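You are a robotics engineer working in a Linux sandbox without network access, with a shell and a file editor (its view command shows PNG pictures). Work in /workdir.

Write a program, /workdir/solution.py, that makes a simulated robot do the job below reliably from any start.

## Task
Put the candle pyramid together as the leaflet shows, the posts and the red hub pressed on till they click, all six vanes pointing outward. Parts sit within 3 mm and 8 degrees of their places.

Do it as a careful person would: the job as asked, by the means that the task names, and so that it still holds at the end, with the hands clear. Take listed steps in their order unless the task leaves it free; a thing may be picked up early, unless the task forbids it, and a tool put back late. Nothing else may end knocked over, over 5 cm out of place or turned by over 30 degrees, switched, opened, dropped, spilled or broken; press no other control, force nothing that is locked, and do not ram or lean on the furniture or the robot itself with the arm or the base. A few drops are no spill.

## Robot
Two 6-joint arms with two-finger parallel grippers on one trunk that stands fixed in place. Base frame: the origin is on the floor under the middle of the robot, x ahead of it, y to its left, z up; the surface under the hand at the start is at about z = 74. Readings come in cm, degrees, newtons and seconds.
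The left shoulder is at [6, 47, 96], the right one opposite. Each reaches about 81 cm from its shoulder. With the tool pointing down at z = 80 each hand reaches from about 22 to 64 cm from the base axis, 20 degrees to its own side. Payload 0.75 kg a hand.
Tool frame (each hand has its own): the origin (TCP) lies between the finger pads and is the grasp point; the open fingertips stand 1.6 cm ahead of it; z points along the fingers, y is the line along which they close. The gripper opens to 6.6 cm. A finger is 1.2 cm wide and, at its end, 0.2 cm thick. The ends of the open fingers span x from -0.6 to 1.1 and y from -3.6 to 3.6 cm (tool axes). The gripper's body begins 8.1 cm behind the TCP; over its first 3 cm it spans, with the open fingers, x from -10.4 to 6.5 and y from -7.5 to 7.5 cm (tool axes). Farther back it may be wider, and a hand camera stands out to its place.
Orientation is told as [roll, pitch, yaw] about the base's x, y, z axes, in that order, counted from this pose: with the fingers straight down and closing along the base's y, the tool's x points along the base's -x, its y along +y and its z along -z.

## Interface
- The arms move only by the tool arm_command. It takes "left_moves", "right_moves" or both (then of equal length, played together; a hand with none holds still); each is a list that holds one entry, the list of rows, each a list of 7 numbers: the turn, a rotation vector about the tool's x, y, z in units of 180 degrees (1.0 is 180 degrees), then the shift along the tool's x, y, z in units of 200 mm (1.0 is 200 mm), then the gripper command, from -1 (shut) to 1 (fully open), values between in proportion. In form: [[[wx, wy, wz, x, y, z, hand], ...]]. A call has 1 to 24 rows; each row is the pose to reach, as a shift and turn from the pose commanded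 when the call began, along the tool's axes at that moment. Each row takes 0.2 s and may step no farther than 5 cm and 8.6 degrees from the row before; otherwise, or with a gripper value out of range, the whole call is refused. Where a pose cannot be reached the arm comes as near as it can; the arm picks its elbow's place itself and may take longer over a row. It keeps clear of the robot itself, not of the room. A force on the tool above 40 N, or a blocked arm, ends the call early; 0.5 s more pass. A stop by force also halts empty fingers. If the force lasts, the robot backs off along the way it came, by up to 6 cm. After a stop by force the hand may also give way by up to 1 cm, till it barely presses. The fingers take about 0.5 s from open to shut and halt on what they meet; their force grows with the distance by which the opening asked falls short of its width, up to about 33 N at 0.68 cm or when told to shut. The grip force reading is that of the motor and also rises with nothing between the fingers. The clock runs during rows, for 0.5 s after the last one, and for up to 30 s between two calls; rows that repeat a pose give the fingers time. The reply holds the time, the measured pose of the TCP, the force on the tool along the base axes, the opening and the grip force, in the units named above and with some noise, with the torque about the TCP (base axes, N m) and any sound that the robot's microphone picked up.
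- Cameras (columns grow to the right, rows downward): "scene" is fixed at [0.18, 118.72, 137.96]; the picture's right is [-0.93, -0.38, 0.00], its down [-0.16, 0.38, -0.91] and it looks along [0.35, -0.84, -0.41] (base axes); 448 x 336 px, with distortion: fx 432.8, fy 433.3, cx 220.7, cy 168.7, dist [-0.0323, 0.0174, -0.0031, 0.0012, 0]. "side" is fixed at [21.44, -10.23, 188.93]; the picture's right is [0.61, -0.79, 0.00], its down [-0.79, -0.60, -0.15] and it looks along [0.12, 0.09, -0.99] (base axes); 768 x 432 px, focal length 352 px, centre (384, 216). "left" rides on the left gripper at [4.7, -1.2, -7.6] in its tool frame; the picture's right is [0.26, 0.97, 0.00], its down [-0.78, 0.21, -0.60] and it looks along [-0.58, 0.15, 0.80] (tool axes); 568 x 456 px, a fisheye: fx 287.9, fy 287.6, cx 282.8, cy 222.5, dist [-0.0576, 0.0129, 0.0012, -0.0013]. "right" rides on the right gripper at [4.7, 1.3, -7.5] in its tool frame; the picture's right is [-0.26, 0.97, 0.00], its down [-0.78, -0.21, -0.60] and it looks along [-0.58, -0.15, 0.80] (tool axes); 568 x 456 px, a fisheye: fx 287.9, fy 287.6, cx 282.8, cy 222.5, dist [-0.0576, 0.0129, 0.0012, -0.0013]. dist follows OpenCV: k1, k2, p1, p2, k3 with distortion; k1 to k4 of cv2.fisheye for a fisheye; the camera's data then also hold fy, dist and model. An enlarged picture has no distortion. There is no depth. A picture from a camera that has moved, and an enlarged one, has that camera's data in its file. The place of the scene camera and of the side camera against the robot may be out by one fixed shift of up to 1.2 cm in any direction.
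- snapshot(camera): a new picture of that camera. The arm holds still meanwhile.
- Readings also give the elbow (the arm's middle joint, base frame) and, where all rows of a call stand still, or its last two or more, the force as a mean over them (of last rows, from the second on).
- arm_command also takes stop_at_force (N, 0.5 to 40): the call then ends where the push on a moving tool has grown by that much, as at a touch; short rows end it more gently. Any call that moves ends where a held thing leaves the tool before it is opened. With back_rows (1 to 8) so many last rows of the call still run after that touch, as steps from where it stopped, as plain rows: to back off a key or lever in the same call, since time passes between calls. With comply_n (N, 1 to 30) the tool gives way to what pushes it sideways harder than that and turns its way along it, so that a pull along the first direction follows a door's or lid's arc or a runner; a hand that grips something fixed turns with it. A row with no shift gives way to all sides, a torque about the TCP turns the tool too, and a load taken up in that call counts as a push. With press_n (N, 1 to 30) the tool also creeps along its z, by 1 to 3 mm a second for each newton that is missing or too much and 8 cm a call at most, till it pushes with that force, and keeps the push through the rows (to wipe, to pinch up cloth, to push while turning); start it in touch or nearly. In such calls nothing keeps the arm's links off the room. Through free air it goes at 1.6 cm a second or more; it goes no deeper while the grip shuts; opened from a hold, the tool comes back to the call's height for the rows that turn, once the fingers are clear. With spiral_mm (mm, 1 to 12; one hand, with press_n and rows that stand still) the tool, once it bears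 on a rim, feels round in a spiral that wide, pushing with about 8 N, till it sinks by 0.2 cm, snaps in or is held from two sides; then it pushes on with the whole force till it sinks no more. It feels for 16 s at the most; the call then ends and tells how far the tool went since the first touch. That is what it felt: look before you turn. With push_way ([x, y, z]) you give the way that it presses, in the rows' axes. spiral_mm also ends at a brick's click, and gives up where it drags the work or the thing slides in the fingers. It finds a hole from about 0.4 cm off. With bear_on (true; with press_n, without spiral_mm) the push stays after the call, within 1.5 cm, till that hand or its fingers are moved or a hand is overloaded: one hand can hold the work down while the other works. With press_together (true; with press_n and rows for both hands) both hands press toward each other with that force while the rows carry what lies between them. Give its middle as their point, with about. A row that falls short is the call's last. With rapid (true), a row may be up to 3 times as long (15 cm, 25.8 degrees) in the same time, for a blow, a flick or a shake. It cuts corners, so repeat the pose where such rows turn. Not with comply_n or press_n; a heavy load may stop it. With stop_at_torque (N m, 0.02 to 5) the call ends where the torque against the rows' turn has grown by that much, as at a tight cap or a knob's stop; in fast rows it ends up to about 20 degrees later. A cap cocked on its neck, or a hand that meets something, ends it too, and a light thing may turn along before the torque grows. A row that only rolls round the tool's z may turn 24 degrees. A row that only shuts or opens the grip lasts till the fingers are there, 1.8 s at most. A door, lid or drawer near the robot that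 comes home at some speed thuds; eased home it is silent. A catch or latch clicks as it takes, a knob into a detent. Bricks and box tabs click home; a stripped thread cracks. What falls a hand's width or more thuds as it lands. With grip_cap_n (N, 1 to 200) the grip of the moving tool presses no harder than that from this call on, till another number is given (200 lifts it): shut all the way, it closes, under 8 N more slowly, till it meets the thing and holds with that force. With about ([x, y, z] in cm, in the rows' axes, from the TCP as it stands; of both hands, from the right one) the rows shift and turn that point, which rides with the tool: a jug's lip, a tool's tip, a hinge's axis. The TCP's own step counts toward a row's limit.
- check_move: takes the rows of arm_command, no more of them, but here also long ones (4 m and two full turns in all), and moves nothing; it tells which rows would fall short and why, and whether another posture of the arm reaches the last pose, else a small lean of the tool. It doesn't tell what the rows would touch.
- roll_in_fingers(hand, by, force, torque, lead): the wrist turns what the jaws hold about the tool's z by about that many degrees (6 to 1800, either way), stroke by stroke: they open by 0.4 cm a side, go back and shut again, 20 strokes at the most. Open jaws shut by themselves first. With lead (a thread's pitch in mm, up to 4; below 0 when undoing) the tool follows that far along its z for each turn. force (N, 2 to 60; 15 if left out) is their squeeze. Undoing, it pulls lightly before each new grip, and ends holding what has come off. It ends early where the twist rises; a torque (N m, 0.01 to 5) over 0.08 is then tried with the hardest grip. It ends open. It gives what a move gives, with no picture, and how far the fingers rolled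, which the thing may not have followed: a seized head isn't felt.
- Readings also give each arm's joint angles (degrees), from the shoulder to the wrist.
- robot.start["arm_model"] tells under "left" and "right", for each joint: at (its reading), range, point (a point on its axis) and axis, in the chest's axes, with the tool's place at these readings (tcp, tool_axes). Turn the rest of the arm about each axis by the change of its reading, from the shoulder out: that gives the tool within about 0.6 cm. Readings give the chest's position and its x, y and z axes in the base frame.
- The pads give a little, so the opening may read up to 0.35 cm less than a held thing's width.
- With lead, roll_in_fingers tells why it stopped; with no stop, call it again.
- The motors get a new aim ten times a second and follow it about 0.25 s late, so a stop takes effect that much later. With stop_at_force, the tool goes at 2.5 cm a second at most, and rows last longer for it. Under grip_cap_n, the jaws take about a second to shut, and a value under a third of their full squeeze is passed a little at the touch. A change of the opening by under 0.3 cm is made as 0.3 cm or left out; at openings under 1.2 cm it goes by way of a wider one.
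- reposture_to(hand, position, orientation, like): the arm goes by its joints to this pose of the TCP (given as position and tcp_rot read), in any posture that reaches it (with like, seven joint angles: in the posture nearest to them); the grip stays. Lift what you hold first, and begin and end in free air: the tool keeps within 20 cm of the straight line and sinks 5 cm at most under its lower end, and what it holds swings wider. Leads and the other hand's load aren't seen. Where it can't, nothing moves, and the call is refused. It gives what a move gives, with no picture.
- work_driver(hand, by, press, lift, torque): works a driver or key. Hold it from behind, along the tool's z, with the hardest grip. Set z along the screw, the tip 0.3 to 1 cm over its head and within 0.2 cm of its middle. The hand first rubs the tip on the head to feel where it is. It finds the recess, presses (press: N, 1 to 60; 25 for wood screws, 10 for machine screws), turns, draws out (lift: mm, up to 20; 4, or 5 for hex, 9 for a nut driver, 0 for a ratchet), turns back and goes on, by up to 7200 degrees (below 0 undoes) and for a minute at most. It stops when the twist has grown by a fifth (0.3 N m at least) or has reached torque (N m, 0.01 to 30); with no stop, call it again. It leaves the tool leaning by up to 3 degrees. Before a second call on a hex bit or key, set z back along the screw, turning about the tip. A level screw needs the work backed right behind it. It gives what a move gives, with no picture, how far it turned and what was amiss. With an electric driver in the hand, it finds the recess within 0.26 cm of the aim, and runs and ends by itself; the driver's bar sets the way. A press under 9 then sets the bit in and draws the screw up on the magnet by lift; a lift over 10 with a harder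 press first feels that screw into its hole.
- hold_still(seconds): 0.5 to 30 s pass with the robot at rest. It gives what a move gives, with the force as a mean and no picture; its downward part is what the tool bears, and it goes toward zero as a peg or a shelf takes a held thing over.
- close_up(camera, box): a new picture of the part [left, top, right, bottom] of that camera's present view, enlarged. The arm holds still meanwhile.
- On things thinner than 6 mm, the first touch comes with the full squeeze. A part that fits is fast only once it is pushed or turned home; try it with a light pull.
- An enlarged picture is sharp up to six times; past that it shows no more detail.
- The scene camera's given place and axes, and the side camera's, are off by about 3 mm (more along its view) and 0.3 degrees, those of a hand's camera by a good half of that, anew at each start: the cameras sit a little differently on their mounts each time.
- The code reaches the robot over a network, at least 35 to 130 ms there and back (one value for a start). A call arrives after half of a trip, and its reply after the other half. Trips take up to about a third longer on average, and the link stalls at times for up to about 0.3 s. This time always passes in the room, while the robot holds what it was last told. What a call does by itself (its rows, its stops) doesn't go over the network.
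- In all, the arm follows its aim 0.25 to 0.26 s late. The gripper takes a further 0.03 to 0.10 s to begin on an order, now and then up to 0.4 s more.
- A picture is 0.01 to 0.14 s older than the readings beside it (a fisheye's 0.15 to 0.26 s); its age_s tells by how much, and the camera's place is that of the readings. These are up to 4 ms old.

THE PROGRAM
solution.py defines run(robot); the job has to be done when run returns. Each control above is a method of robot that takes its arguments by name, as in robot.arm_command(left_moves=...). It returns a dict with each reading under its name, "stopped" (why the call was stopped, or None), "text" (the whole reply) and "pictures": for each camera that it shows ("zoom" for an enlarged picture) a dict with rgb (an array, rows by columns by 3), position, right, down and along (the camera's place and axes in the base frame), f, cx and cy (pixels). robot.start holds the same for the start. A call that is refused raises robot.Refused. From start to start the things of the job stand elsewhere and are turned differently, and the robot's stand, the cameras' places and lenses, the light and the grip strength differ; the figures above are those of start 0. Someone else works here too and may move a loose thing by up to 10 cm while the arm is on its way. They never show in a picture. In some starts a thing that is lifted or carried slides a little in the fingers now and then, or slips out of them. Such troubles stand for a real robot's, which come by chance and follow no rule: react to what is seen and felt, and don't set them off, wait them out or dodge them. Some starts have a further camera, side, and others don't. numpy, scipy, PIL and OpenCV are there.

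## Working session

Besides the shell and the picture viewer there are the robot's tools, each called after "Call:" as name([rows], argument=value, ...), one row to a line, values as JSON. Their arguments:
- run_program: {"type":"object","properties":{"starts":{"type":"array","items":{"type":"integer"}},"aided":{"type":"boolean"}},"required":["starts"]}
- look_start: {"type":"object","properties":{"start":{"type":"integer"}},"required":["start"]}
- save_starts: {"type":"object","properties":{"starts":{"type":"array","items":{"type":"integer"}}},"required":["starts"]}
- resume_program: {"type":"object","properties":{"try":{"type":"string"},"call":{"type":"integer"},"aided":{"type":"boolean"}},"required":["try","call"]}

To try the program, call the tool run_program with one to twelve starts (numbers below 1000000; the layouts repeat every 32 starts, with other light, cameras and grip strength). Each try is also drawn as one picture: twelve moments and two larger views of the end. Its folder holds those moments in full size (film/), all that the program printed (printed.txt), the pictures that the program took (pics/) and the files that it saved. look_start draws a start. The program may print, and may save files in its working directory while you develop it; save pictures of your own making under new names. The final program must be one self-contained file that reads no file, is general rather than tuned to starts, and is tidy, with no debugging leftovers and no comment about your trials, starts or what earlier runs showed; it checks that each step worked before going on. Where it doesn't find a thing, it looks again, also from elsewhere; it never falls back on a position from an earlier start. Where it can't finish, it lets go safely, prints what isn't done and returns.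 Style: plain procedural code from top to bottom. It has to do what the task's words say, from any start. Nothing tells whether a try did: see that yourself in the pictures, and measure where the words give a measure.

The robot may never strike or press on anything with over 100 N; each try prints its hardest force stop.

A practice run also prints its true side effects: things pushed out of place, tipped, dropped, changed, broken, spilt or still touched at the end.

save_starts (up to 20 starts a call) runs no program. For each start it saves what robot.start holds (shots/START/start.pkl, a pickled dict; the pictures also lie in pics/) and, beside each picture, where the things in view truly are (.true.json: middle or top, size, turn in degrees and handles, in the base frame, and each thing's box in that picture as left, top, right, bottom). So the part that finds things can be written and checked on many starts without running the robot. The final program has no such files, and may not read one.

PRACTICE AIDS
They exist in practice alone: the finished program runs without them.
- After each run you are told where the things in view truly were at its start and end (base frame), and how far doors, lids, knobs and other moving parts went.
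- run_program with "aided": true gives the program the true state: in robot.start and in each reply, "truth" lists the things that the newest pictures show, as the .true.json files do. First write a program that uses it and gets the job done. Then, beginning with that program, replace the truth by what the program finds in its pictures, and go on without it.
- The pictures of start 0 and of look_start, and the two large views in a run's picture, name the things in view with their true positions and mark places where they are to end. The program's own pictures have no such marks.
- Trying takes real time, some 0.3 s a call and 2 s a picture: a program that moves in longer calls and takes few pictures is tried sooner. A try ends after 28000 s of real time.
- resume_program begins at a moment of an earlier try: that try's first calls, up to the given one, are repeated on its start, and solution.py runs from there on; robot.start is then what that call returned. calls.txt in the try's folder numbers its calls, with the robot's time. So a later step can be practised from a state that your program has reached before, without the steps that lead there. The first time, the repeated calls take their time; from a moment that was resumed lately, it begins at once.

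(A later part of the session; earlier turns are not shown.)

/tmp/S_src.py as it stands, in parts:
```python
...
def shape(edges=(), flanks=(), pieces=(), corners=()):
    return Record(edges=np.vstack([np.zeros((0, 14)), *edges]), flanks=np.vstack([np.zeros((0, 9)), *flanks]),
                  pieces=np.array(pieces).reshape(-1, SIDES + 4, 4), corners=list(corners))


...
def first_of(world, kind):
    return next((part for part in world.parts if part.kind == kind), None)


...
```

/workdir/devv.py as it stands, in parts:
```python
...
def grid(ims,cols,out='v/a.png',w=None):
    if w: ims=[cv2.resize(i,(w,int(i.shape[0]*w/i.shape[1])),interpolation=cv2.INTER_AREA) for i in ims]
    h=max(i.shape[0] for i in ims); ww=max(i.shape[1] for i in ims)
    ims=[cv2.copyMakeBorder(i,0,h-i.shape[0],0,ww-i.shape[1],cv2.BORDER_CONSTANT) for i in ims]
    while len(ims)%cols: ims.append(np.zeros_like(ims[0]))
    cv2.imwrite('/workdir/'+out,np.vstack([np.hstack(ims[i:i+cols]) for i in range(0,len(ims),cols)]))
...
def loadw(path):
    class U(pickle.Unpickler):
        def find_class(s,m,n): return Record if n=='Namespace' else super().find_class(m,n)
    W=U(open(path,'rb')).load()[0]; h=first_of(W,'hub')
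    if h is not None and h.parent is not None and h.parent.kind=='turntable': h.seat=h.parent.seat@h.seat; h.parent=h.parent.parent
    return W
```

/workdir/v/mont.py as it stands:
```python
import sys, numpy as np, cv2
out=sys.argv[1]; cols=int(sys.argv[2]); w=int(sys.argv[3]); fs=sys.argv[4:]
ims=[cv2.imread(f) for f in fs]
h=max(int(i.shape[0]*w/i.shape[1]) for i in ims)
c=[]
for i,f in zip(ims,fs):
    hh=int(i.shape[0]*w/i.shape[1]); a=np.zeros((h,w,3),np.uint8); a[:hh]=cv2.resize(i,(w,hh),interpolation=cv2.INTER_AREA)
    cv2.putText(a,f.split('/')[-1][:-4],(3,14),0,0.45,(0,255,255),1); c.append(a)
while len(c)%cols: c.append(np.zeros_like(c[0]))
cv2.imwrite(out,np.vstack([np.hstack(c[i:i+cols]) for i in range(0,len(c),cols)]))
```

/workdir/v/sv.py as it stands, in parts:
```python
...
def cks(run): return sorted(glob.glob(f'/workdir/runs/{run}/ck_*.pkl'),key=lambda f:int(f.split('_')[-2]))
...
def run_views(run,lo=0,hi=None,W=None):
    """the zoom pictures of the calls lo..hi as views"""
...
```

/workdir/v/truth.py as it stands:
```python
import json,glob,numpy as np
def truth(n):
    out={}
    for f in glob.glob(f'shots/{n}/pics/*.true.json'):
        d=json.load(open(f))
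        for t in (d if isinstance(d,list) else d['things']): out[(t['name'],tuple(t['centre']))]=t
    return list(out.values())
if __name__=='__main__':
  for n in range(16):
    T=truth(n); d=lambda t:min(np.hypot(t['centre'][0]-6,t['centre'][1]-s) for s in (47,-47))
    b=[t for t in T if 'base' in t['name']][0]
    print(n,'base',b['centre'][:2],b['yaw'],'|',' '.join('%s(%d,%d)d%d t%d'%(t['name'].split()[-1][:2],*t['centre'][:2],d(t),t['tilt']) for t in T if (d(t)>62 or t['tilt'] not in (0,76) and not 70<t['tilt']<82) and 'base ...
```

```bash
cd /workdir; W=170 v/L 040_start58 190 235 | grep -v "^$"; W=150 v/L 040_start58 900 1002 | grep -v " fit "
```

```text
[191 327s]   d36 seat tree 2 0.80/424 [ -7.   9. 319.] [ 0.4 -0.6  0. ]
[194 329s]   d38 seat tree 2 0.79/421 [  4.  -7. 215.] [-0.4 -0.1  0. ]
[204 340s]   d39 amiss tree 0.80/388 0.70/99 [ 5. 16.] h 35 lean 0.5
[210 348s]   d40 amiss tree 0.78/405 0.72/98 [ 6. 37.] h -1 lean 0.6
[210 348s] sits_well tree True (3s)
[210 348s] place tree True open [3.25, 6.59] clicks 0 (72s)
[210 348s] next_way == post cost 4.6 pick by 0 left tilt 64 w1.6/1.6 at [41. 41.] (14s)
[212 370s]   d41 fit post l 0.62 n203 turn [ 0.4  0.2 -0. ] shift [ 0.   -0.01 -0.11] 0.2s
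[214 372s]   d42 fit post l 0.62 n410 turn [0.1 0.6 0. ] shift [ 0.04 -0.01  0.01] 0.4s
[216 375s]   settle [  5. -15.  12.] [-2.  2.  2.] -> [-1. -8.  5.] [2. 1. 4.]
[217 378s]     shut 10 1.09 12.4
[218 381s] pick post True open [1.09, 6.59] clicks 0 (38s)
[219 381s]   d43 fit post l 0.57 n91 turn [-0.2 -1.2  0. ] shift [-0.17 -0.02  0.02] 0.3s
[219 381s] next_way == post cost 4.0 place by 0 tilt 64 (0s)
[230 399s]     shut 200 1.07 28.3
[233 404s]   d45 seat post 2 0.82/343 [-10. -44. 390.] [-2.1 -1.9  0. ]
[904 1522s]   d237 amiss NOT SEEN turntable 
[906 1545s]   d238 amiss turntable 0.69/368 0.30/383 [-28. -51.] h -33 lean 2.2
[906 1545s] sits_well turntable True (20s)
[906 1545s]   d238 amiss NOT SEEN tree 
[908 1547s]   d239 amiss tree 0.35/331 0.36/113 [  3. -12.] h 2 lean 0.9
[908 1547s] sits_well tree True (5s)
[908 1547s]   d239 amiss NOT SEEN tree 
[910 1550s]   d240 amiss NOT SEEN tree 0.41/347 0.16/111
[913 1560s]   d241 amiss tree 0.38/387 0.37/114 [154.  38.] h 105 lean 0.9
[913 1560s] sits_well tree False (16s)
[913 1560s]   d241 amiss NOT SEEN tree 
[915 1562s]   d242 amiss tree 0.53/389 0.82/103 [146.  14.] h 39 lean 0.6
[917 1566s]   d243 amiss tree 0.38/374 0.44/99 [-83. -82.] h -75 lean 0.4
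[917 1566s] sits_well tree False (12s)
[917 1566s] inspect False (134s)
[917 1566s] next_way == tree cost 6.3 pick by 0 left tilt 82 w1.7/1.7 at [52.  5.] (7s)
[921 1578s] pick tree False open [3.7, 6.59] clicks 4 (14s)
[932 1599s] take_stock True views 4  (0s)
[932 1599s] look_for_lost parts 25 (38s)
[932 1599s] next_way == tree cost 5.0 pick by 0 left tilt 55 w2.3/2.3 at [50.  1.] (4s)
[939 1623s]   settle [  8.   5. -13.] [-5.  7.  2.] -> [ -1.   1. -14.] [ 0. -3. -0.]
[940 1626s]     shut 10 2.23 8.6
[941 1628s] pick tree True open [2.23, 6.59] clicks 4 (35s)
[942 1628s] next_way == tree cost 1.7 place by 0 tilt 53 (0s)
[946 1634s]   d266 seat tree 2 0.72/308 [-338. -510.  350.] [ 0.2  0.1 -0. ]
[949 1638s]   d268 seat tree 2 0.74/310 [-155. -215.  229.] [ 0.2 -1.6  0. ]
[958 1648s]   d269 amiss tree 0.77/309 0.66/59 [-152. -218.] h 112 lean 1.3
[961 1651s]   d271 seat tree 2 0.74/311 [-149. -217.  220.] [-0.3 -1.3  0. ]
[970 1661s]   d272 amiss tree 0.72/310 0.28/65 [-103. -227.] h 112 lean 4.9
[973 1664s]   d274 seat tree 2 0.72/315 [-167. -212.  213.] [-1.9 -2.   0. ]
[982 1674s]   d275 amiss tree 0.71/309 0.44/60 [-139. -232.] h 106 lean 6.4
[985 1678s]   d277 seat tree 2 0.69/309 [-157. -215.  203.] [-3.7 -8.1 -0. ]
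[994 1687s]   d278 amiss tree 0.71/308 0.69/59 [-146. -227.] h 102 lean 9.8
[997 1690s]   d280 seat NOT SEEN tree 0.65/311
[998 1693s] place tree False open [2.16, 6.59] clicks 4 (217s)
[999 1693s] next_way == tree NO WAY (1s)
[1000 1700s]     arm_command STOP=stopped in row 14 (left hand): the held thing left the tool; the commanded pose is now the measured one ['heard: thu
[1000 1700s] follow: stopped in row 14 (left hand): the held thing left the tool; the commanded pose is now the measured one [-50.02   1.03   7.53  71
[1000 1700s] go failed left [-59.96  32.46 102.91  68.    41.06  16.02] [-9.94 31.42 95.38 -3.53 40.09 34.29]
[1000 1700s] set_down False (24s)
```

```bash
cd /workdir; W=150 v/L 040_start58 860 905 | grep -v "vane\|candle"; cd runs/040_start58; python3 /workdir/v/mont.py /workdir/v/a.png 3 500 $(ls d*turntable* | tail -n +4 | head -1) d238* d239* d240* d241* d242*
```

```text
[904 1522s]   d219 fit base l 0.60 n2045 turn [-0.1 -0.  -0.1] shift [-0.06 -0.03  0.09] 0.7s
[904 1522s]   d220 fit turntable l 0.38 n1887 turn [ -2.3  -2.1 -69.1] shift [ 0.05 -0.09  0.81] 8.0s
[904 1522s]   d221 fit tree l 0.11 n346 turn [ 0.3 -0.   0. ] shift [-0.54 -0.49  0.02] 0.2s
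[904 1522s]   d222 fit tree l 0.06 n492 turn [-0.6  0.5 -0. ] shift [0.1  0.43 0.04] 0.1s
[904 1522s]   d223 fit tree r 0.09 n538 turn [1.5 0.7 0. ] shift [-0.03 -0.4  -0.27] 0.2s
[904 1522s]   d224 fit post l 0.58 n1022 turn [-0.2  0.  -0. ] shift [-0.05  0.04  0.17] 0.3s
[904 1522s]   d225 fit post l 0.59 n668 turn [ 0.  -0.1  0. ] shift [ 0.05 -0.03  0.27] 0.3s
[904 1522s]   d226 fit post r 0.62 n911 turn [-0.2  0.   0. ] shift [ 0.04 -0.03  0.15] 0.3s
[904 1522s]   d227 fit crown l 0.64 n1379 turn [-0.5  0.   0.2] shift [ 0.   -0.01  0.11] 0.6s
[904 1522s]   d228 fit hub l 0.65 n2788 turn [ -0.    0.6 120. ] shift [ 0.04 -0.01 -0.07] 8.9s
[904 1522s]   d237 amiss NOT SEEN turntable 
```

View /workdir/v/a.png

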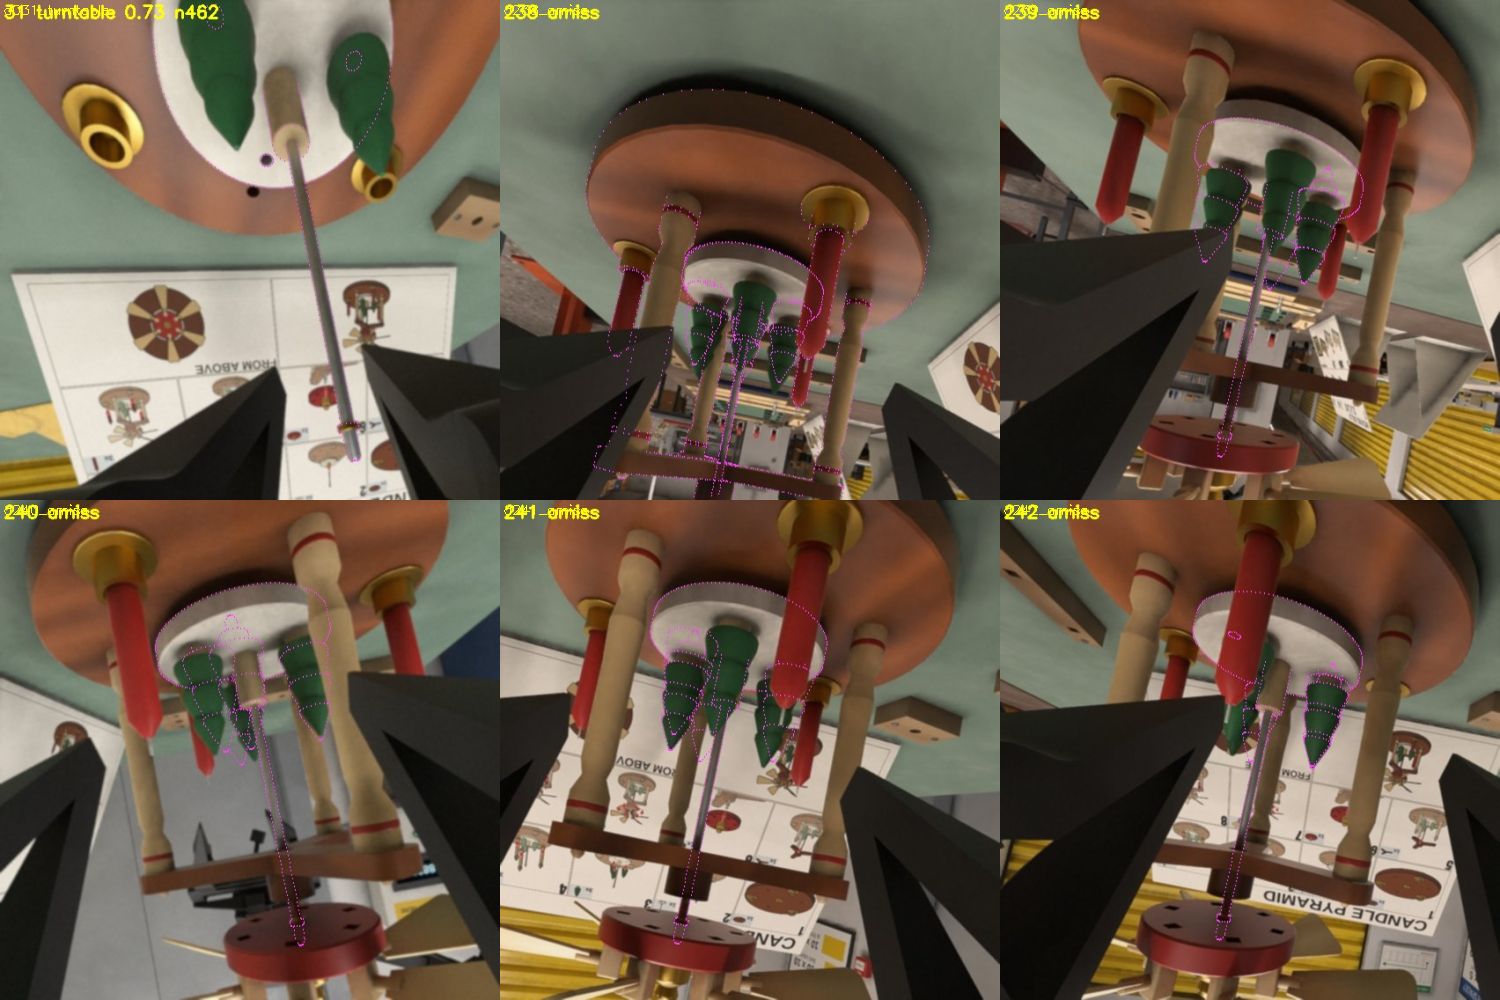

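```bash
cd /workdir; W=170 v/L 040_start54 455 476 | tail -22;  W=150 v/L 040_start54 540 695 | grep -v " fit \(tree\|post\|candle\)" | cut -c1-140 | head -90
```

```text
[457 770s]   d109 seat vane 2 0.67/289 [-14.  -9. 241.] [1.9 2.  0.4]
[463 776s]   d110 amiss vane 0.61/262 0.59/136 [ 9. 38.] h 81 lean 5.0
[470 784s]   d112 amiss NOT SEEN GONE vane 0.64/329 0.22/158 0.61/363 0.18/124
[472 788s]   d113 amiss NOT SEEN GONE vane 0.68/315 0.20/129
[475 796s]   d114 amiss vane 0.63/319 0.42/140 [-108.  -26.] h -117 lean 2.2
[475 796s] sits_well vane False (20s)
[475 796s] place vane False open [6.58, 6.58] clicks 4 (136s)
[475 796s] next_way == vane cost 3.1 pick by 0 right tilt 16 w1.2/1.2 at [ 44. -25.] (2s)
[540 896s]   d135 amiss vane 0.68/278 0.89/125 [-5.  4.] h 4 lean 2.6
[540 896s] sits_well vane True (2s)
[540 896s] place vane True open [6.58, 2.48] clicks 4 (83s)
[540 896s] next_way == vane cost 4.5 pick by 0 left tilt 83 w0.2/0.2 at [39. -5.] (4s)
[545 911s]   d136 fit vane l 0.25 n175 turn [-3.  -0.8 -0.8] shift [-0.1   0.28  1.1 ] 0.3s
[547 913s]   d137 fit vane l 0.26 n358 turn [-1.1  0.   0.2] shift [ 0.12 -0.12  0.04] 0.1s
[548 915s]   settle [ 3. -1.  0.] [-3.  4.  2.] -> [ 3. -1.  0.] [-3.  4.  2.]
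[549 917s]     shut 200 0.0 25.9
[551 921s] pick vane False open [1.7, 2.48] clicks 4 (32s)
[566 952s]   d138 fit base r 0.67 n1388 turn [ 0.5  0.3 -0.1] shift [0.2  0.12 0.12] 0.5s
[566 952s]   d139 fit turntable r 0.70 n1063 turn [   0.2    0.5 -119.9] shift [ 0.03 -0.02  0.07] 3.8s
[566 952s]   d146 fit crown r 0.71 n875 turn [0.4 0.6 0.1] shift [ 0.09 -0.17  0.15] 0.3s
[566 952s]   d147 fit hub r 0.64 n1447 turn [ 1.3 -0.   0. ] shift [ 0.05 -0.11  0.1 ] 3.3s
[566 952s]   d148 fit vane r 0.11 n294 turn [-1.8 -0.4  0.8] shift [0.22 0.   0.02] 0.1s
[566 952s]   d149 fit vane r 0.83 n494 turn [ 0.1 -2.4  0.5] shift [-0.03 -0.06  0.1 ] 0.1s
[566 952s]   d150 fit vane r 0.74 n371 turn [ 3.1 -0.2  0. ] shift [ 0.03 -0.04 -0.  ] 0.1s
[566 952s] take_stock False views 4 leaf wide wide wide long long vane? vane vane cand cand cand (3s)
[596 1012s]   d151 fit base r 0.61 n1963 turn [0.5 0.2 0. ] shift [-0.05  0.09  0.07] 0.7s
[596 1012s]   d152 fit turntable r 0.68 n1601 turn [ 0.3 -0.2 -0.3] shift [ 0.02 -0.01 -0.  ] 6.0s
[596 1012s]   d159 fit crown r 0.67 n1118 turn [0.4 0.5 0.2] shift [ 0.04 -0.19  0.14] 0.4s
[596 1012s]   d160 fit hub l 0.62 n2532 turn [ 1.5  0.5 -0.1] shift [ 0.04 -0.11  0.05] 7.4s
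[596 1012s]   d161 fit vane l 0.22 n829 turn [-2.2  3.1  1.5] shift [ 0.07 -0.04  0.06] 0.3s
[596 1012s]   d162 fit vane l 0.84 n316 turn [-0.5  0.  -0.2] shift [-0.06  0.04  0.04] 0.1s
[596 1012s]   d163 fit vane r 0.70 n971 turn [ 0.2 -3.2  0.7] shift [-0.05 -0.08  0.06] 0.4s
[596 1012s]   d164 fit vane r 0.70 n1017 turn [ 3.  -1.3  0.4] shift [ 0.02 -0.11 -0.06] 0.3s
[596 1012s]   d165 fit vane l 0.71 n1010 turn [ 1.5  2.5 -0.3] shift [ 0.01 -0.08 -0.05] 0.2s
[596 1012s]   d166 fit vane l 0.79 n300 turn [ 0.6 -1.   0.7] shift [-0.19  0.02  0.04] 0.1s
[596 1012s] take_stock False views 16 leaf wide wide wide long long vane? vane vane cand cand cand (6s)
[644 1113s]   d169 fit base r 0.59 n2144 turn [ 0.5  0.3 -0. ] shift [-0.06  0.09  0.09] 0.7s
[644 1113s]   d170 fit turntable l 0.61 n1676 turn [  0.4  -0.7 119.9] shift [ 0.04 -0.04  0.  ] 6.0s
[644 1113s]   d177 fit crown l 0.65 n976 turn [0.3 0.1 0.2] shift [ 0.02 -0.15  0.08] 0.7s
[644 1113s]   d178 fit hub r 0.62 n2588 turn [1.6 0.2 0.2] shift [ 0.02 -0.09  0.07] 6.4s
[644 1113s]   d179 fit vane r 0.15 n839 turn [1.3 1.7 3.9] shift [ 0.07 -0.12 -0.  ] 0.2s
[644 1113s]   d180 fit vane l 0.79 n1220 turn [-0.2 -0.1  0.4] shift [ 0.09 -0.12 -0.01] 0.2s
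[644 1113s]   d181 fit vane l 0.68 n842 turn [ 0.  -3.4  0.6] shift [-0.04 -0.1   0.02] 0.2s
[644 1113s]   d182 fit vane l 0.70 n1010 turn [ 2.8 -1.4  0.2] shift [ 0.02 -0.11 -0.06] 0.3s
[644 1113s]   d183 fit vane r 0.73 n1103 turn [ 2.   2.1 -0.2] shift [ 0.01 -0.11 -0.06] 0.2s
[644 1113s]   d184 fit vane l 0.85 n992 turn [-0.9  1.6 -1.1] shift [ 0.18 -0.05 -0.07] 0.1s
[644 1113s] take_stock False views 36 leaf wide wide wide long long vane? vane vane cand cand cand (7s)
[644 1113s] look_for_lost parts 24 (339s)
[644 1113s] next_way == vane cost 5.3 pick by 0 right tilt 47 w0.2/0.2 at [ 40. -49.] (1s)
[646 1140s]   d188 fit vane r 0.83 n219 turn [ 0.6 -0.4 -0.7] shift [-0.02 -0.01 -0.02] 0.1s
[648 1142s]   d189 fit vane r 0.81 n438 turn [ 0.1 -0.2 -0.1] shift [-0.   -0.    0.01] 0.0s
[649 1144s]   settle [ 1.  1. -5.] [ 8. -1. -4.] -> [ 1.  1. -5.] [ 8. -1. -4.]
[650 1146s]     shut 200 0.08 33.2
[651 1148s] pick vane True open [6.6, 0.08] clicks 4 (43s)
[652 1148s]   d190 fit vane r 0.78 n159 turn [-0.4  0.1  0.7] shift [-0.01  0.03 -0.03] 0.0s
[652 1148s] next_way == vane cost 4.4 pass by 0 w1.2 (0s)
[661 1171s]   d191 fit vane l 0.82 n144 turn [-1.  -1.5  1.4] shift [-0.09  0.16 -0.07] 0.1s
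[663 1173s]   d192 fit vane l 0.84 n277 turn [ 0.3  0.1 -0.3] shift [-0.03 -0.02 -0.05] 0.1s
[664 1174s]   settle [ 2. -4. -4.] [1. 0. 1.] -> [ 2. -4. -4.] [1. 0. 1.]
[665 1176s]     shut 200 1.09 33.3
[667 1181s] hand_over vane True open [1.09, 1.68] clicks 4 (53s)
[668 1181s]   d193 fit vane l 0.76 n122 turn [0.7 0.8 0.2] shift [-0.11 -0.11  0.01] 0.0s
[668 1181s] next_way == vane cost 0.8 place by 0 tilt 29 (0s)
[677 1200s]   d195 seat vane 2 0.68/319 [ -7. -14. 333.] [-0.1  0.4 -0.9]
[680 1202s]   d197 seat vane 2 0.67/313 [ 24.   8. 195.] [-0.   0.7 -0.1]
[689 1212s]   d198 amiss vane 0.68/306 0.77/130 [ 60. -30.] h 130 lean 1.9
[690 1214s]     arm_command STOP=None ['heard: thud']
[692 1214s]   d200 seat vane 2 0.74/313 [-22.  -0. 201.] [ 0.3 -0.2 -0.1]
```

```bash
cd /workdir; W=150 v/L 040_start54 828 919 | grep -v " fit \(post\|candle\)" | cut -c1-150 | head -70; grep -h "amiss" runs/040_*/log.txt runs/039_*/log.txt | grep -v "NOT SEEN" | awk '{split($6,a,"/"); print $5,a[1]}' | python3 -c "
import sys,numpy as np,collections
d=collections.defaultdict(list)
for l in sys.stdin:
    k,v=l.split(); d[k].append(float(v))
for k,v in d.items(): print(k,len(v),np.percentile(v,[0,2,5,10,25,50]).round(2))"
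```

```text
[874 1565s]   d235 fit base l 0.63 n2338 turn [ 0.2 -0.1 -0.1] shift [0.06 0.06 0.05] 1.6s
[874 1565s]   d236 fit turntable l 0.63 n2053 turn [ 1.  -0.3 58.3] shift [-0.01 -0.09  0.04] 12.8s
[874 1565s]   d237 fit tree l 0.66 n423 turn [0.1 0.3 0. ] shift [ 0.01 -0.08 -0.05] 0.3s
[874 1565s]   d238 fit tree l 0.64 n454 turn [ 1.4  0.1 -0. ] shift [ 0.   -0.01  0.01] 0.4s
[874 1565s]   d239 fit tree l 0.65 n475 turn [ 0.  -0.4 -0.1] shift [ 0.03 -0.09 -0.02] 0.4s
[874 1565s]   d243 fit crown r 0.72 n1312 turn [0.3 0.5 0.6] shift [ 0.02 -0.02  0.1 ] 0.7s
[874 1565s]   d244 fit hub r 0.61 n1889 turn [ 0.7 -1.   0.7] shift [ 0.03 -0.04 -0.02] 7.9s
[874 1565s]   d245 fit vane r 0.71 n934 turn [ 0.2 -2.6 -0. ] shift [-0.16  0.02 -0.06] 0.2s
[874 1565s]   d246 fit vane r 0.65 n422 turn [ 1.9 -0.5  1.1] shift [ 0.07  0.17 -0.13] 0.1s
[874 1565s]   d247 fit vane r 0.77 n348 turn [ 0.8  3.  -0.8] shift [ 0.03 -0.12 -0.05] 0.1s
[874 1565s]   d248 fit vane l 0.79 n328 turn [-3.3  1.7 -2.2] shift [ 0.09 -0.23 -0.14] 0.1s
[874 1565s]   d249 fit vane r 0.73 n854 turn [-1.9 -0.9  0. ] shift [-0.17  0.06  0.01] 0.2s
[874 1565s] take_stock True views 20  (3s)
[874 1565s] look_for_lost parts 25 (176s)
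[874 1565s] next_way == vane cost 13.4 pick by 60 right tilt 21 w1.5/0.7 at [ 32. -19.] (16s)
[876 1598s]   d253 fit hub r 0.61 n381 turn [0.3 0.3 0.4] shift [ 0.06 -0.07  0.  ] 0.5s
[878 1600s]   d254 fit hub r 0.58 n660 turn [ 0.3  0.6 -0.2] shift [-0.02 -0.01  0.06] 0.4s
[879 1602s]   settle [ 5. -2. -3.] [2. 2. 3.] -> [ 5. -2. -3.] [2. 2. 3.]
[883 1610s]   d255 fit hub r 0.58 n360 turn [-0.   0.  -3.6] shift [ 0.02 -0.01  0.04] 0.3s
[883 1610s] swing hub 60 True (70s)
[883 1610s] next_way == vane cost 10.1 pick by 0 right tilt 8 w3.7/4.2 at [ 32. -19.] (4s)
[885 1623s]   d256 fit vane r 0.80 n192 turn [ 0.  -0.8  0. ] shift [-0.05 -0.05  0.09] 0.0s
[887 1624s]   d257 fit vane r 0.81 n360 turn [0.  0.1 0. ] shift [-0.01  0.   -0.01] 0.0s
[888 1626s]   settle [ 1. -4. -5.] [2. 1. 2.] -> [ 1. -4. -5.] [2. 1. 2.]
[889 1629s]     shut 200 1.59 33.0
[891 1633s] pick vane False open [6.6, 2.99] clicks 4 (31s)
[892 1637s] go failed right [ 53.02  21.72 112.14  11.2   46.71 -99.29] [ 52.64   9.83  84.28  -9.5   88.84 -69.51]
[898 1652s]   d258 fit base r 0.66 n1320 turn [ 0.1  0.1 -0. ] shift [-0.01  0.11  0.05] 0.3s
[898 1652s]   d259 fit turntable r 0.37 n999 turn [ -0.5  -0.7 -57.7] shift [-0.02 -0.01  0.89] 2.1s
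[898 1652s]   d260 fit tree r 0.18 n195 turn [-0.9 -0.8 -0. ] shift [ 0.1  -0.33  0.24] 0.0s
[898 1652s]   d261 fit tree r 0.12 n246 turn [ 0.3 -0.3  0. ] shift [-0.03 -0.12 -0.09] 0.1s
[898 1652s]   d262 fit tree r 0.20 n203 turn [-0.1 -0.8 -0. ] shift [-0.78 -0.13 -0.12] 0.1s
[898 1652s]   d266 fit vane r 0.84 n601 turn [  0.6   0.1 -10.1] shift [-0.34 -0.02 -0.03] 0.1s
[898 1652s]   d267 amiss NOT SEEN turntable 
[901 1662s]   d268 amiss turntable 0.65/362 0.28/433 [-12.  26.] h 41 lean 2.5
[903 1667s]   d269 amiss turntable 0.70/412 0.37/434 [-10. -31.] h 23 lean 4.1
[903 1667s] sits_well turntable True (24s)
[903 1667s]   d269 amiss NOT SEEN tree 
[905 1670s]   d270 amiss tree 0.31/443 0.34/113 [-65.  12.] h 93 lean 1.7
[907 1672s]   d271 amiss tree 0.36/437 0.31/113 [ -43. -104.] h 174 lean 1.5
[907 1672s] sits_well tree False (10s)
[907 1672s]   d271 amiss NOT SEEN tree 
[910 1682s]   d272 amiss tree 0.42/368 0.37/48 [-137.  104.] h -78 lean 3.6
[912 1684s]   d273 amiss tree 0.47/373 0.78/96 [ -18. -109.] h 47 lean 0.2
[912 1684s] sits_well tree False (19s)
[912 1684s]   d273 amiss NOT SEEN tree 
[917 1695s]   d274 amiss tree 0.76/210 0.79/95 [18. 22.] h -1 lean 0.4
[917 1695s] sits_well tree True (16s)
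[917 1695s] take_stock True views 3  (0s)
[917 1695s] look_for_lost parts 25 (102s)
[917 1695s] next_way == tree cost 7.8 pick by 0 right tilt 55 w2.3/2.3 at [38. -8.] (10s)
[918 1719s] go failed right [ 28.62  11.03 135.03 -65.84 -25.84  41.41] [ 63.78  23.95 126.36  56.39 -33.92 149.98]
[918 1719s] go failed right [ 28.62  11.03 135.03 -65.84 -25.84  41.41] [ 63.78  23.95 126.36  56.39 -33.92 149.98]
[918 1719s] pick tree False open [6.6, 6.59] clicks 4 (45s)
[918 1719s] next_way == tree cost 8.8 pick by 0 right tilt 55 w2.3/2.3 at [38. -8.] (9s)
[918 1719s] go failed right [ 28.62  11.03 135.03 -65.84 -25.84  41.41] [ 63.78  23.95 126.36  56.39 -33.92 149.98]
[918 1719s] pick tree False open [6.6, 6.59] clicks 4 (10s)
[918 1719s] next_way == tree cost 9.8 pick by 0 right tilt 55 w2.3/2.3 at [38. -8.] (10s)
[918 1719s] go failed right [ 28.62  11.03 135.03 -65.84 -25.84  41.41] [ 63.78  23.95 126.36  56.39 -33.92 149.98]
[918 1719s] pick tree False open [6.6, 6.59] clicks 4 (12s)
[918 1719s] next_way == tree cost 10.8 pick by 0 right tilt 55 w2.3/2.3 at [38. -8.] (12s)
[918 1719s] go failed right [ 28.62  11.03 135.03 -65.84 -25.84  41.41] [ 63.78  23.95 126.36  56.39 -33.92 149.98]
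[918 1719s] pick tree False open [6.6, 6.59] clicks 4 (11s)
[918 1719s] next_way == tree cost 11.8 pick by 0 right tilt 55 w2.3/2.3 at [38. -8.] (10s)
[918 1719s] go failed right [ 28.62  11.03 135.03 -65.84 -25.84  41.41] [ 63.78  23.95 126.36  56.39 -33.92 149.98]
[918 1719s] pick tree False open [6.6, 6.59] clicks 4 (12s)
[918 1719s] next_way == tree cost 12.8 pick by 0 right tilt 55 w2.3/2.3 at [38. -8.] (11s)
[918 1719s] go failed right [ 28.62  11.03 135.03 -65.84 -25.84  41.41] [ 63.78  23.95 126.36  56.39 -33.92 149.98]
[918 1719s] pick tree False open [6.6, 6.59] clicks 4 (10s)
[918 1719s] next_way == tree cost 13.8 pick by 0 right tilt 55 w2.3/2.3 at [38. -8.] (9s)
turntable 62 [0.56 0.59 0.62 0.69 0.75 0.78]
tree 164 [0.31 0.35 0.42 0.7  0.73 0.76]
post 82 [0.65 0.68 0.71 0.72 0.74 0.76]
crown 49 [0.63 0.65 0.66 0.68 0.7  0.72]
hub 129 [0.47 0.51 0.56 0.68 0.71 0.72]
vane 288 [0.55 0.57 0.59 0.61 0.65 0.7 ]
candle 105 [0.62 0.65 0.67 0.67 0.7  0.72]
```

```bash
cd /workdir; W=170 v/L 040_start54 435 464; cd runs/040_start54; python3 /workdir/v/mont.py /workdir/v/a.png 4 420 d108* d109* d110* d111* d112* d113* d114* d136*
```

```text
[437 752s]   d103 seat vane 2 0.68/287 [-13.  15. 208.] [0.9 1.7 0.2]
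[442 757s]   d104 amiss vane 0.63/259 0.65/142 [12. 32.] h 95 lean 2.8
[445 758s]   d106 seat vane 2 0.67/283 [ -2.  -4. 229.] [0.7 0.7 0.3]
[454 768s]   d107 amiss vane 0.64/254 0.67/140 [ 9. 29.] h 95 lean 4.1
[457 770s]   d109 seat vane 2 0.67/289 [-14.  -9. 241.] [1.9 2.  0.4]
[463 776s]   d110 amiss vane 0.61/262 0.59/136 [ 9. 38.] h 81 lean 5.0
```

View /workdir/v/a.png

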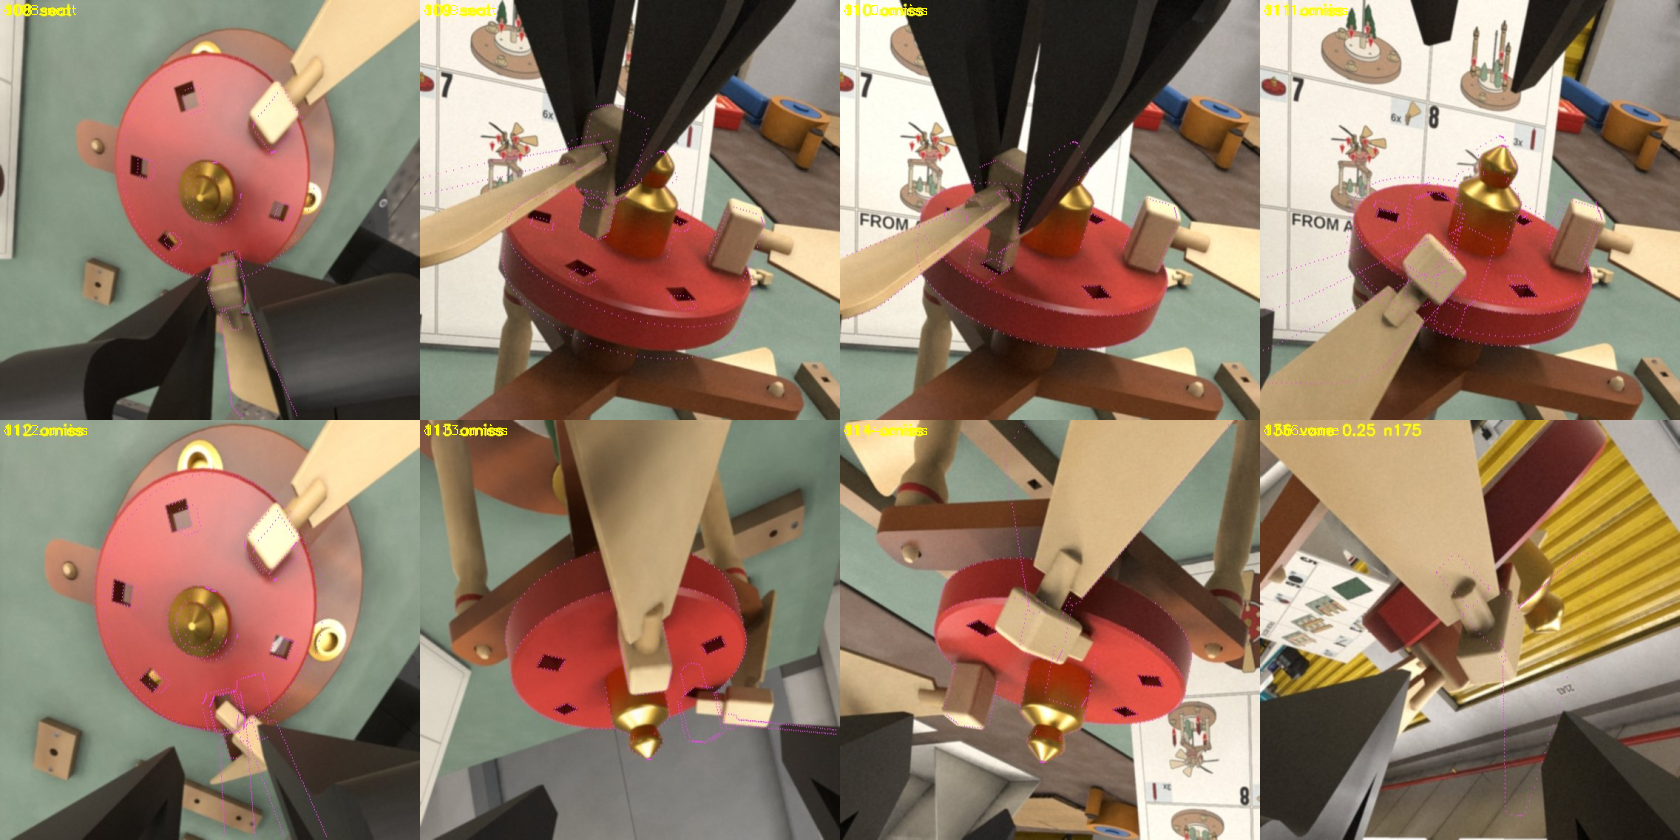

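```bash
cd /workdir; cat src/c_fit.py | sed -n 1,170p; cat > /tmp/t.py <<'E'
from sv import *
run='040_start54'
W=loadw([f for f in cks(run) if int(f.split('_')[-2])<=430][-1]); W,V=run_views(run,430,464,W)
print([(v.call,v.arm.side) for v in V])
hub=first_of(W,'hub'); vane=[p for p in W.parts if p.holder][0]
ims=[]
for v in V:
    if v.arm is not vane.holder: c=(v.rgb.shape[1]*0.40,v.rgb.shape[0]*0.56)
    else: c=(v.rgb.shape[1]*0.53,v.rgb.shape[0]*0.68)
    ims.append(cv2.resize(cv2.getRectSubPix(v.rgb[:,:,::-1].astype(np.uint8),(200,200),c),None,fx=2,fy=2,interpolation=cv2.INTER_CUBIC))
grid(ims,4)
E
./py /tmp/t.py
```

```text
# ------------------------------------------------------- fitting to pictures

def view_of(picture, gains):
    rgb = cv2.GaussianBlur(picture["rgb"].astype(np.uint8), (0, 0), 0.8)
    return Record(f=picture["f"], centre=np.array([picture["cx"], picture["cy"]]), size=np.array(rgb.shape[1::-1]),
                  rgb=rgb, gains=gains, blind=np.zeros(rgb.shape[:2], np.uint8))


def project(view, points):
    local = (points - view.pose[:3, 3]) @ view.pose[:3, :3]
    return view.f * local[..., :2] / np.maximum(local[..., 2:], 0.5) + view.centre


def rays(view, pixels):
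    flat = (np.asarray(pixels, float) - view.centre) / view.f
    return unit(np.concatenate([flat, np.ones(flat.shape[:-1] + (1,))], -1) @ view.pose[:3, :3].T)


def on_level(view, pixels, z):
    way = rays(view, pixels)
    return view.pose[:3, 3] + way * (z - view.pose[2, 3]) / np.minimum(way[..., 2:], -0.05)


def in_sight(view, pixels, margin=4):
    inside = np.all((pixels > margin) & (pixels < view.size - 1 - margin), -1)
    spots = np.clip(pixels, 0, view.size - 1).astype(int)
    return inside & (view.blind[spots[..., 1], spots[..., 0]] == 0)


def paint_maps(view, paints):
    """The likeness to each of the paints, at half size."""
    tone = tones(cv2.resize(view.rgb, None, fx=0.5, fy=0.5, interpolation=cv2.INTER_AREA) * view.gains)
    return [likeness(tone, PAINT_TABLE[paint]) for paint in paints]


def seen_edges(view, S, T, others=(), most=700):
    """The edge samples of a shape that show in a view, in the shape's frame and in pixels."""
    eye = apply(inv(T), view.pose[:3, 3])
    rows = outline(S, eye)
    index = np.arange(len(rows))
    index = index[in_sight(view, project(view, apply(T, rows[:, :3])))]
    index = index[np.linspace(0, len(index) - 1, min(most, len(index))).astype(int)]
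    index = index[~hidden(rows[index, :3] + 0.02 * rows[index, 6:9], eye, S.pieces)]
    if len(others):
        index = index[~hidden(apply(T, rows[index, :3]), view.pose[:3, 3], others)]
    rows = rows[index]
    pixels = project(view, apply(T, rows[:, :3]))
    along, out = (project(view, apply(T, rows[:, :3] + 0.01 * rows[:, k:k + 3])) - pixels for k in (3, 6))
    normals = unit(along[:, ::-1] * [1, -1])
    normals *= np.where((normals * out).sum(1, keepdims=True) < 0, -1, 1)
    return Record(points=rows[:, :3], pixels=pixels, normals=normals, paints=rows[:, 9].astype(int),
                  kinds=rows[:, 10].astype(int), index=index)


def match_edges(view, E, reach, shaded):
    """For each sample the offset along its normal of the likeliest edge, and its strength."""
    offsets = np.arange(-reach - 4, reach + 5, dtype=np.float32)
    spots = E.pixels[:, None] + offsets[:, None] * E.normals[:, None]
    along = E.normals[:, None, ::-1] * [1, -1]
    colour = sum(cv2.remap(view.rgb, (spots + k * along).astype(np.float32), None, cv2.INTER_LINEAR,
                           borderMode=cv2.BORDER_REPLICATE) * view.gains for k in (-1.5, 0, 1.5)) / 3
    level = np.sqrt(colour + 8)
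    step = norm(level[:, 2:] - level[:, :-2], axis=2)
    tone, ranges = tones(colour), PAINT_TABLE[E.paints][:, None]
    inner, outer = likeness(tone[:, 1:-7], ranges), likeness(tone[:, 7:-1], ranges)
    if shaded:
        inner = np.maximum(inner, 0.6 * likeness(tone[:, 1:-7], ranges + SHADE))
    rises = level[:, 6:-2].sum(2) > level[:, 2:-6].sum(2)
    kinds = E.kinds[:, None]
    fitting = np.where(kinds == 0, (0.1 + 0.9 * inner) * (1 - 0.6 * outer),
                       np.where(kinds == 1, 0.1 + 0.6 * np.minimum(inner, outer), rises * (0.4 + 0.6 * inner)))
    before, here, after = step[:, 2:-4], step[:, 3:-3], step[:, 4:-2]
    strength = fitting * here ** 2 / (here ** 2 + 0.3) * (here >= before) * (here > after)
    strength *= in_sight(view, spots[:, 4:-4], 2)
    best = np.argmax(strength * np.exp(-0.7 * (offsets[4:-4] / reach) ** 2), 1)
    pick = np.arange(len(best)), best
    bend = np.minimum(before[pick] - 2 * here[pick] + after[pick], -1e-6)
    return offsets[4:-4][best] + np.clip(0.5 * (before[pick] - after[pick]) / bend, -0.5, 0.5), strength[pick]


def slide(view, S, T, reach, others=()):
    """T shifted across the line of sight, by up to reach, to where the paints fit best."""
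    E = seen_edges(view, S, T, others)
    keep = E.kinds != 1
    if keep.sum() < 10:
        return T
    middle = apply(T, E.points.mean(0))
    depth = (middle - view.pose[:3, 3]) @ view.pose[:3, 2]
    span = int(min(reach * view.f / depth / 2, 140)) + 1
    total = np.zeros((2 * span + 1, 2 * span + 1), np.float32)
    paints = np.unique(E.paints[keep])
    for paint, image in zip(paints, paint_maps(view, paints)):
        chosen = keep & (E.paints == paint)
        image = cv2.copyMakeBorder(cv2.GaussianBlur(image, (0, 0), 1.2), *[span + 4] * 4, cv2.BORDER_REPLICATE)
        for sign in (-1, 1):
            for u, v in (E.pixels[chosen] / 2 + 2 * sign * E.normals[chosen] + 4.25).astype(int):
                total -= sign * image[v:v + 2 * span + 1, u:u + 2 * span + 1]
    grid = np.arange(-span, span + 1) / span
    total *= 1 - 0.12 * (grid ** 2 + grid[:, None] ** 2)
    v, u = np.unravel_index(total.argmax(), total.shape)
    old = project(view, middle)
    R = align(rays(view, old), rays(view, old + 2 * np.array([u - span, v - span])))
    return shifted(T, R @ (middle - view.pose[:3, 3]) + view.pose[:3, 3] - middle)


def pixel_jacobian(view, points, normals, pivot):
    """How far the points move along their normals for a twist (degrees, cm) about the pivot."""
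    local = (points - view.pose[:3, 3]) @ view.pose[:3, :3]
    across = np.hstack([normals, -(normals * local[:, :2]).sum(1, keepdims=True) / local[:, 2:]])
    way = view.f / local[:, 2:] * across @ view.pose[:3, :3].T
    return np.hstack([np.radians(np.cross(points - pivot, way)), way])


def guess(S, T, slack, pivot=ORIGIN, others=(), axes=np.eye(3), shaded=False):
    """A shape whose pose may differ from T by about slack.

    That is three turns about the pivot, a point of the shape, and three shifts, along the given axes."""
    weights = np.kron(np.eye(2), axes.T) / np.array(slack, float)[:, None]
    return Record(shape=S, pose=T, expected=T, prior=weights.T @ weights, pivot=pivot, others=others, shaded=shaded,
                  agree=np.zeros(0), score=0.0, count=0, info=np.zeros((6, 6)))


def fit(views, guesses, reaches=(18, 12, 8, 5, 3, 2), view_slack=(1e-3,) * 6, most=700):
    """Fits the guesses to the views, of which all but the first may be off by view_slack. Returns the first guess."""
    middle = apply(guesses[0].pose, guesses[0].pivot)
    cameras = [guess(None, view.pose, view_slack, apply(inv(view.pose), middle)) for view in views[1:]]
    unknowns = guesses + cameras
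    for reach in reaches:
        matches = []
        for k, g in enumerate(guesses):
            for n, view in enumerate(views):
                E = seen_edges(view, g.shape, g.pose, g.others, most)
                if len(E.points) >= 6:
                    E.owner, E.view, E.grain = k, n, max(1, view.f / norm(apply(g.pose, g.pivot) - view.pose[:3, 3]) / 36)
                    offset, E.strength = match_edges(view, E, round(reach * E.grain), g.shaded)
                    E.goal = E.pixels + offset[:, None] * E.normals
                    matches.append(E)
        for width in (0.8 * reach, 0.5 * reach, max(0.3 * reach, 0.8)):
            centres = [apply(u.pose, u.pivot) for u in unknowns]
            info, pull = np.zeros((6 * len(unknowns),) * 2), np.zeros(6 * len(unknowns))
            for E in matches:
                view, points = views[E.view], apply(guesses[E.owner].pose, E.points)
                E.miss = ((E.goal - project(view, points)) * E.normals).sum(1) / E.grain
                J = np.zeros((len(points), len(unknowns), 6))
                J[:, E.owner] = pixel_jacobian(view, points, E.normals, centres[E.owner])
                if E.view:
                    J[:, len(guesses) + E.view - 1] = -pixel_jacobian(view, points, E.normals, centres[len(guesses) + E.view - 1])
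                J = J.reshape(len(points), -1) / E.grain
                weight = E.strength / (1 + (E.miss / width) ** 2) ** 2 / (4 * width ** 2)
                info += J.T @ (J * weight[:, None])
                pull += J.T @ (weight * E.miss)
            pull += np.concatenate([u.prior @ np.r_[turn_of(u.expected @ inv(u.pose)), apply(u.expected, u.pivot) - centre]
                                    for u, centre in zip(unknowns, centres)])
            twists = np.linalg.solve(info + block_diag(*[u.prior for u in unknowns]), pull).reshape(-1, 6)
            for u, twist, centre in zip(unknowns, twists, centres):
                u.pose = nudged(u.pose, twist, centre)
            for view, camera in zip(views[1:], cameras):
                view.pose = camera.pose
    for k, g in enumerate(guesses):
        g.agree = np.concatenate([[]] + [np.minimum(1.6 * E.strength, 1) * np.exp(-(E.miss / 2) ** 2)
                                         for E in matches if E.owner == k])
        g.count, g.info = len(g.agree), info[6 * k:6 * k + 6, 6 * k:6 * k + 6]
        g.score, g.views = g.agree.sum() / (g.count + 5), sum(E.owner == k and len(E.points) > 15 for E in matches)
    return guesses[0]
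[(433, 'right'), (434, 'left'), (436, 'right'), (437, 'left'), (442, 'left'), (444, 'right'), (445, 'left'), (454, 'left'), (456, 'right'), (457, 'left'), (463, 'left')]
```

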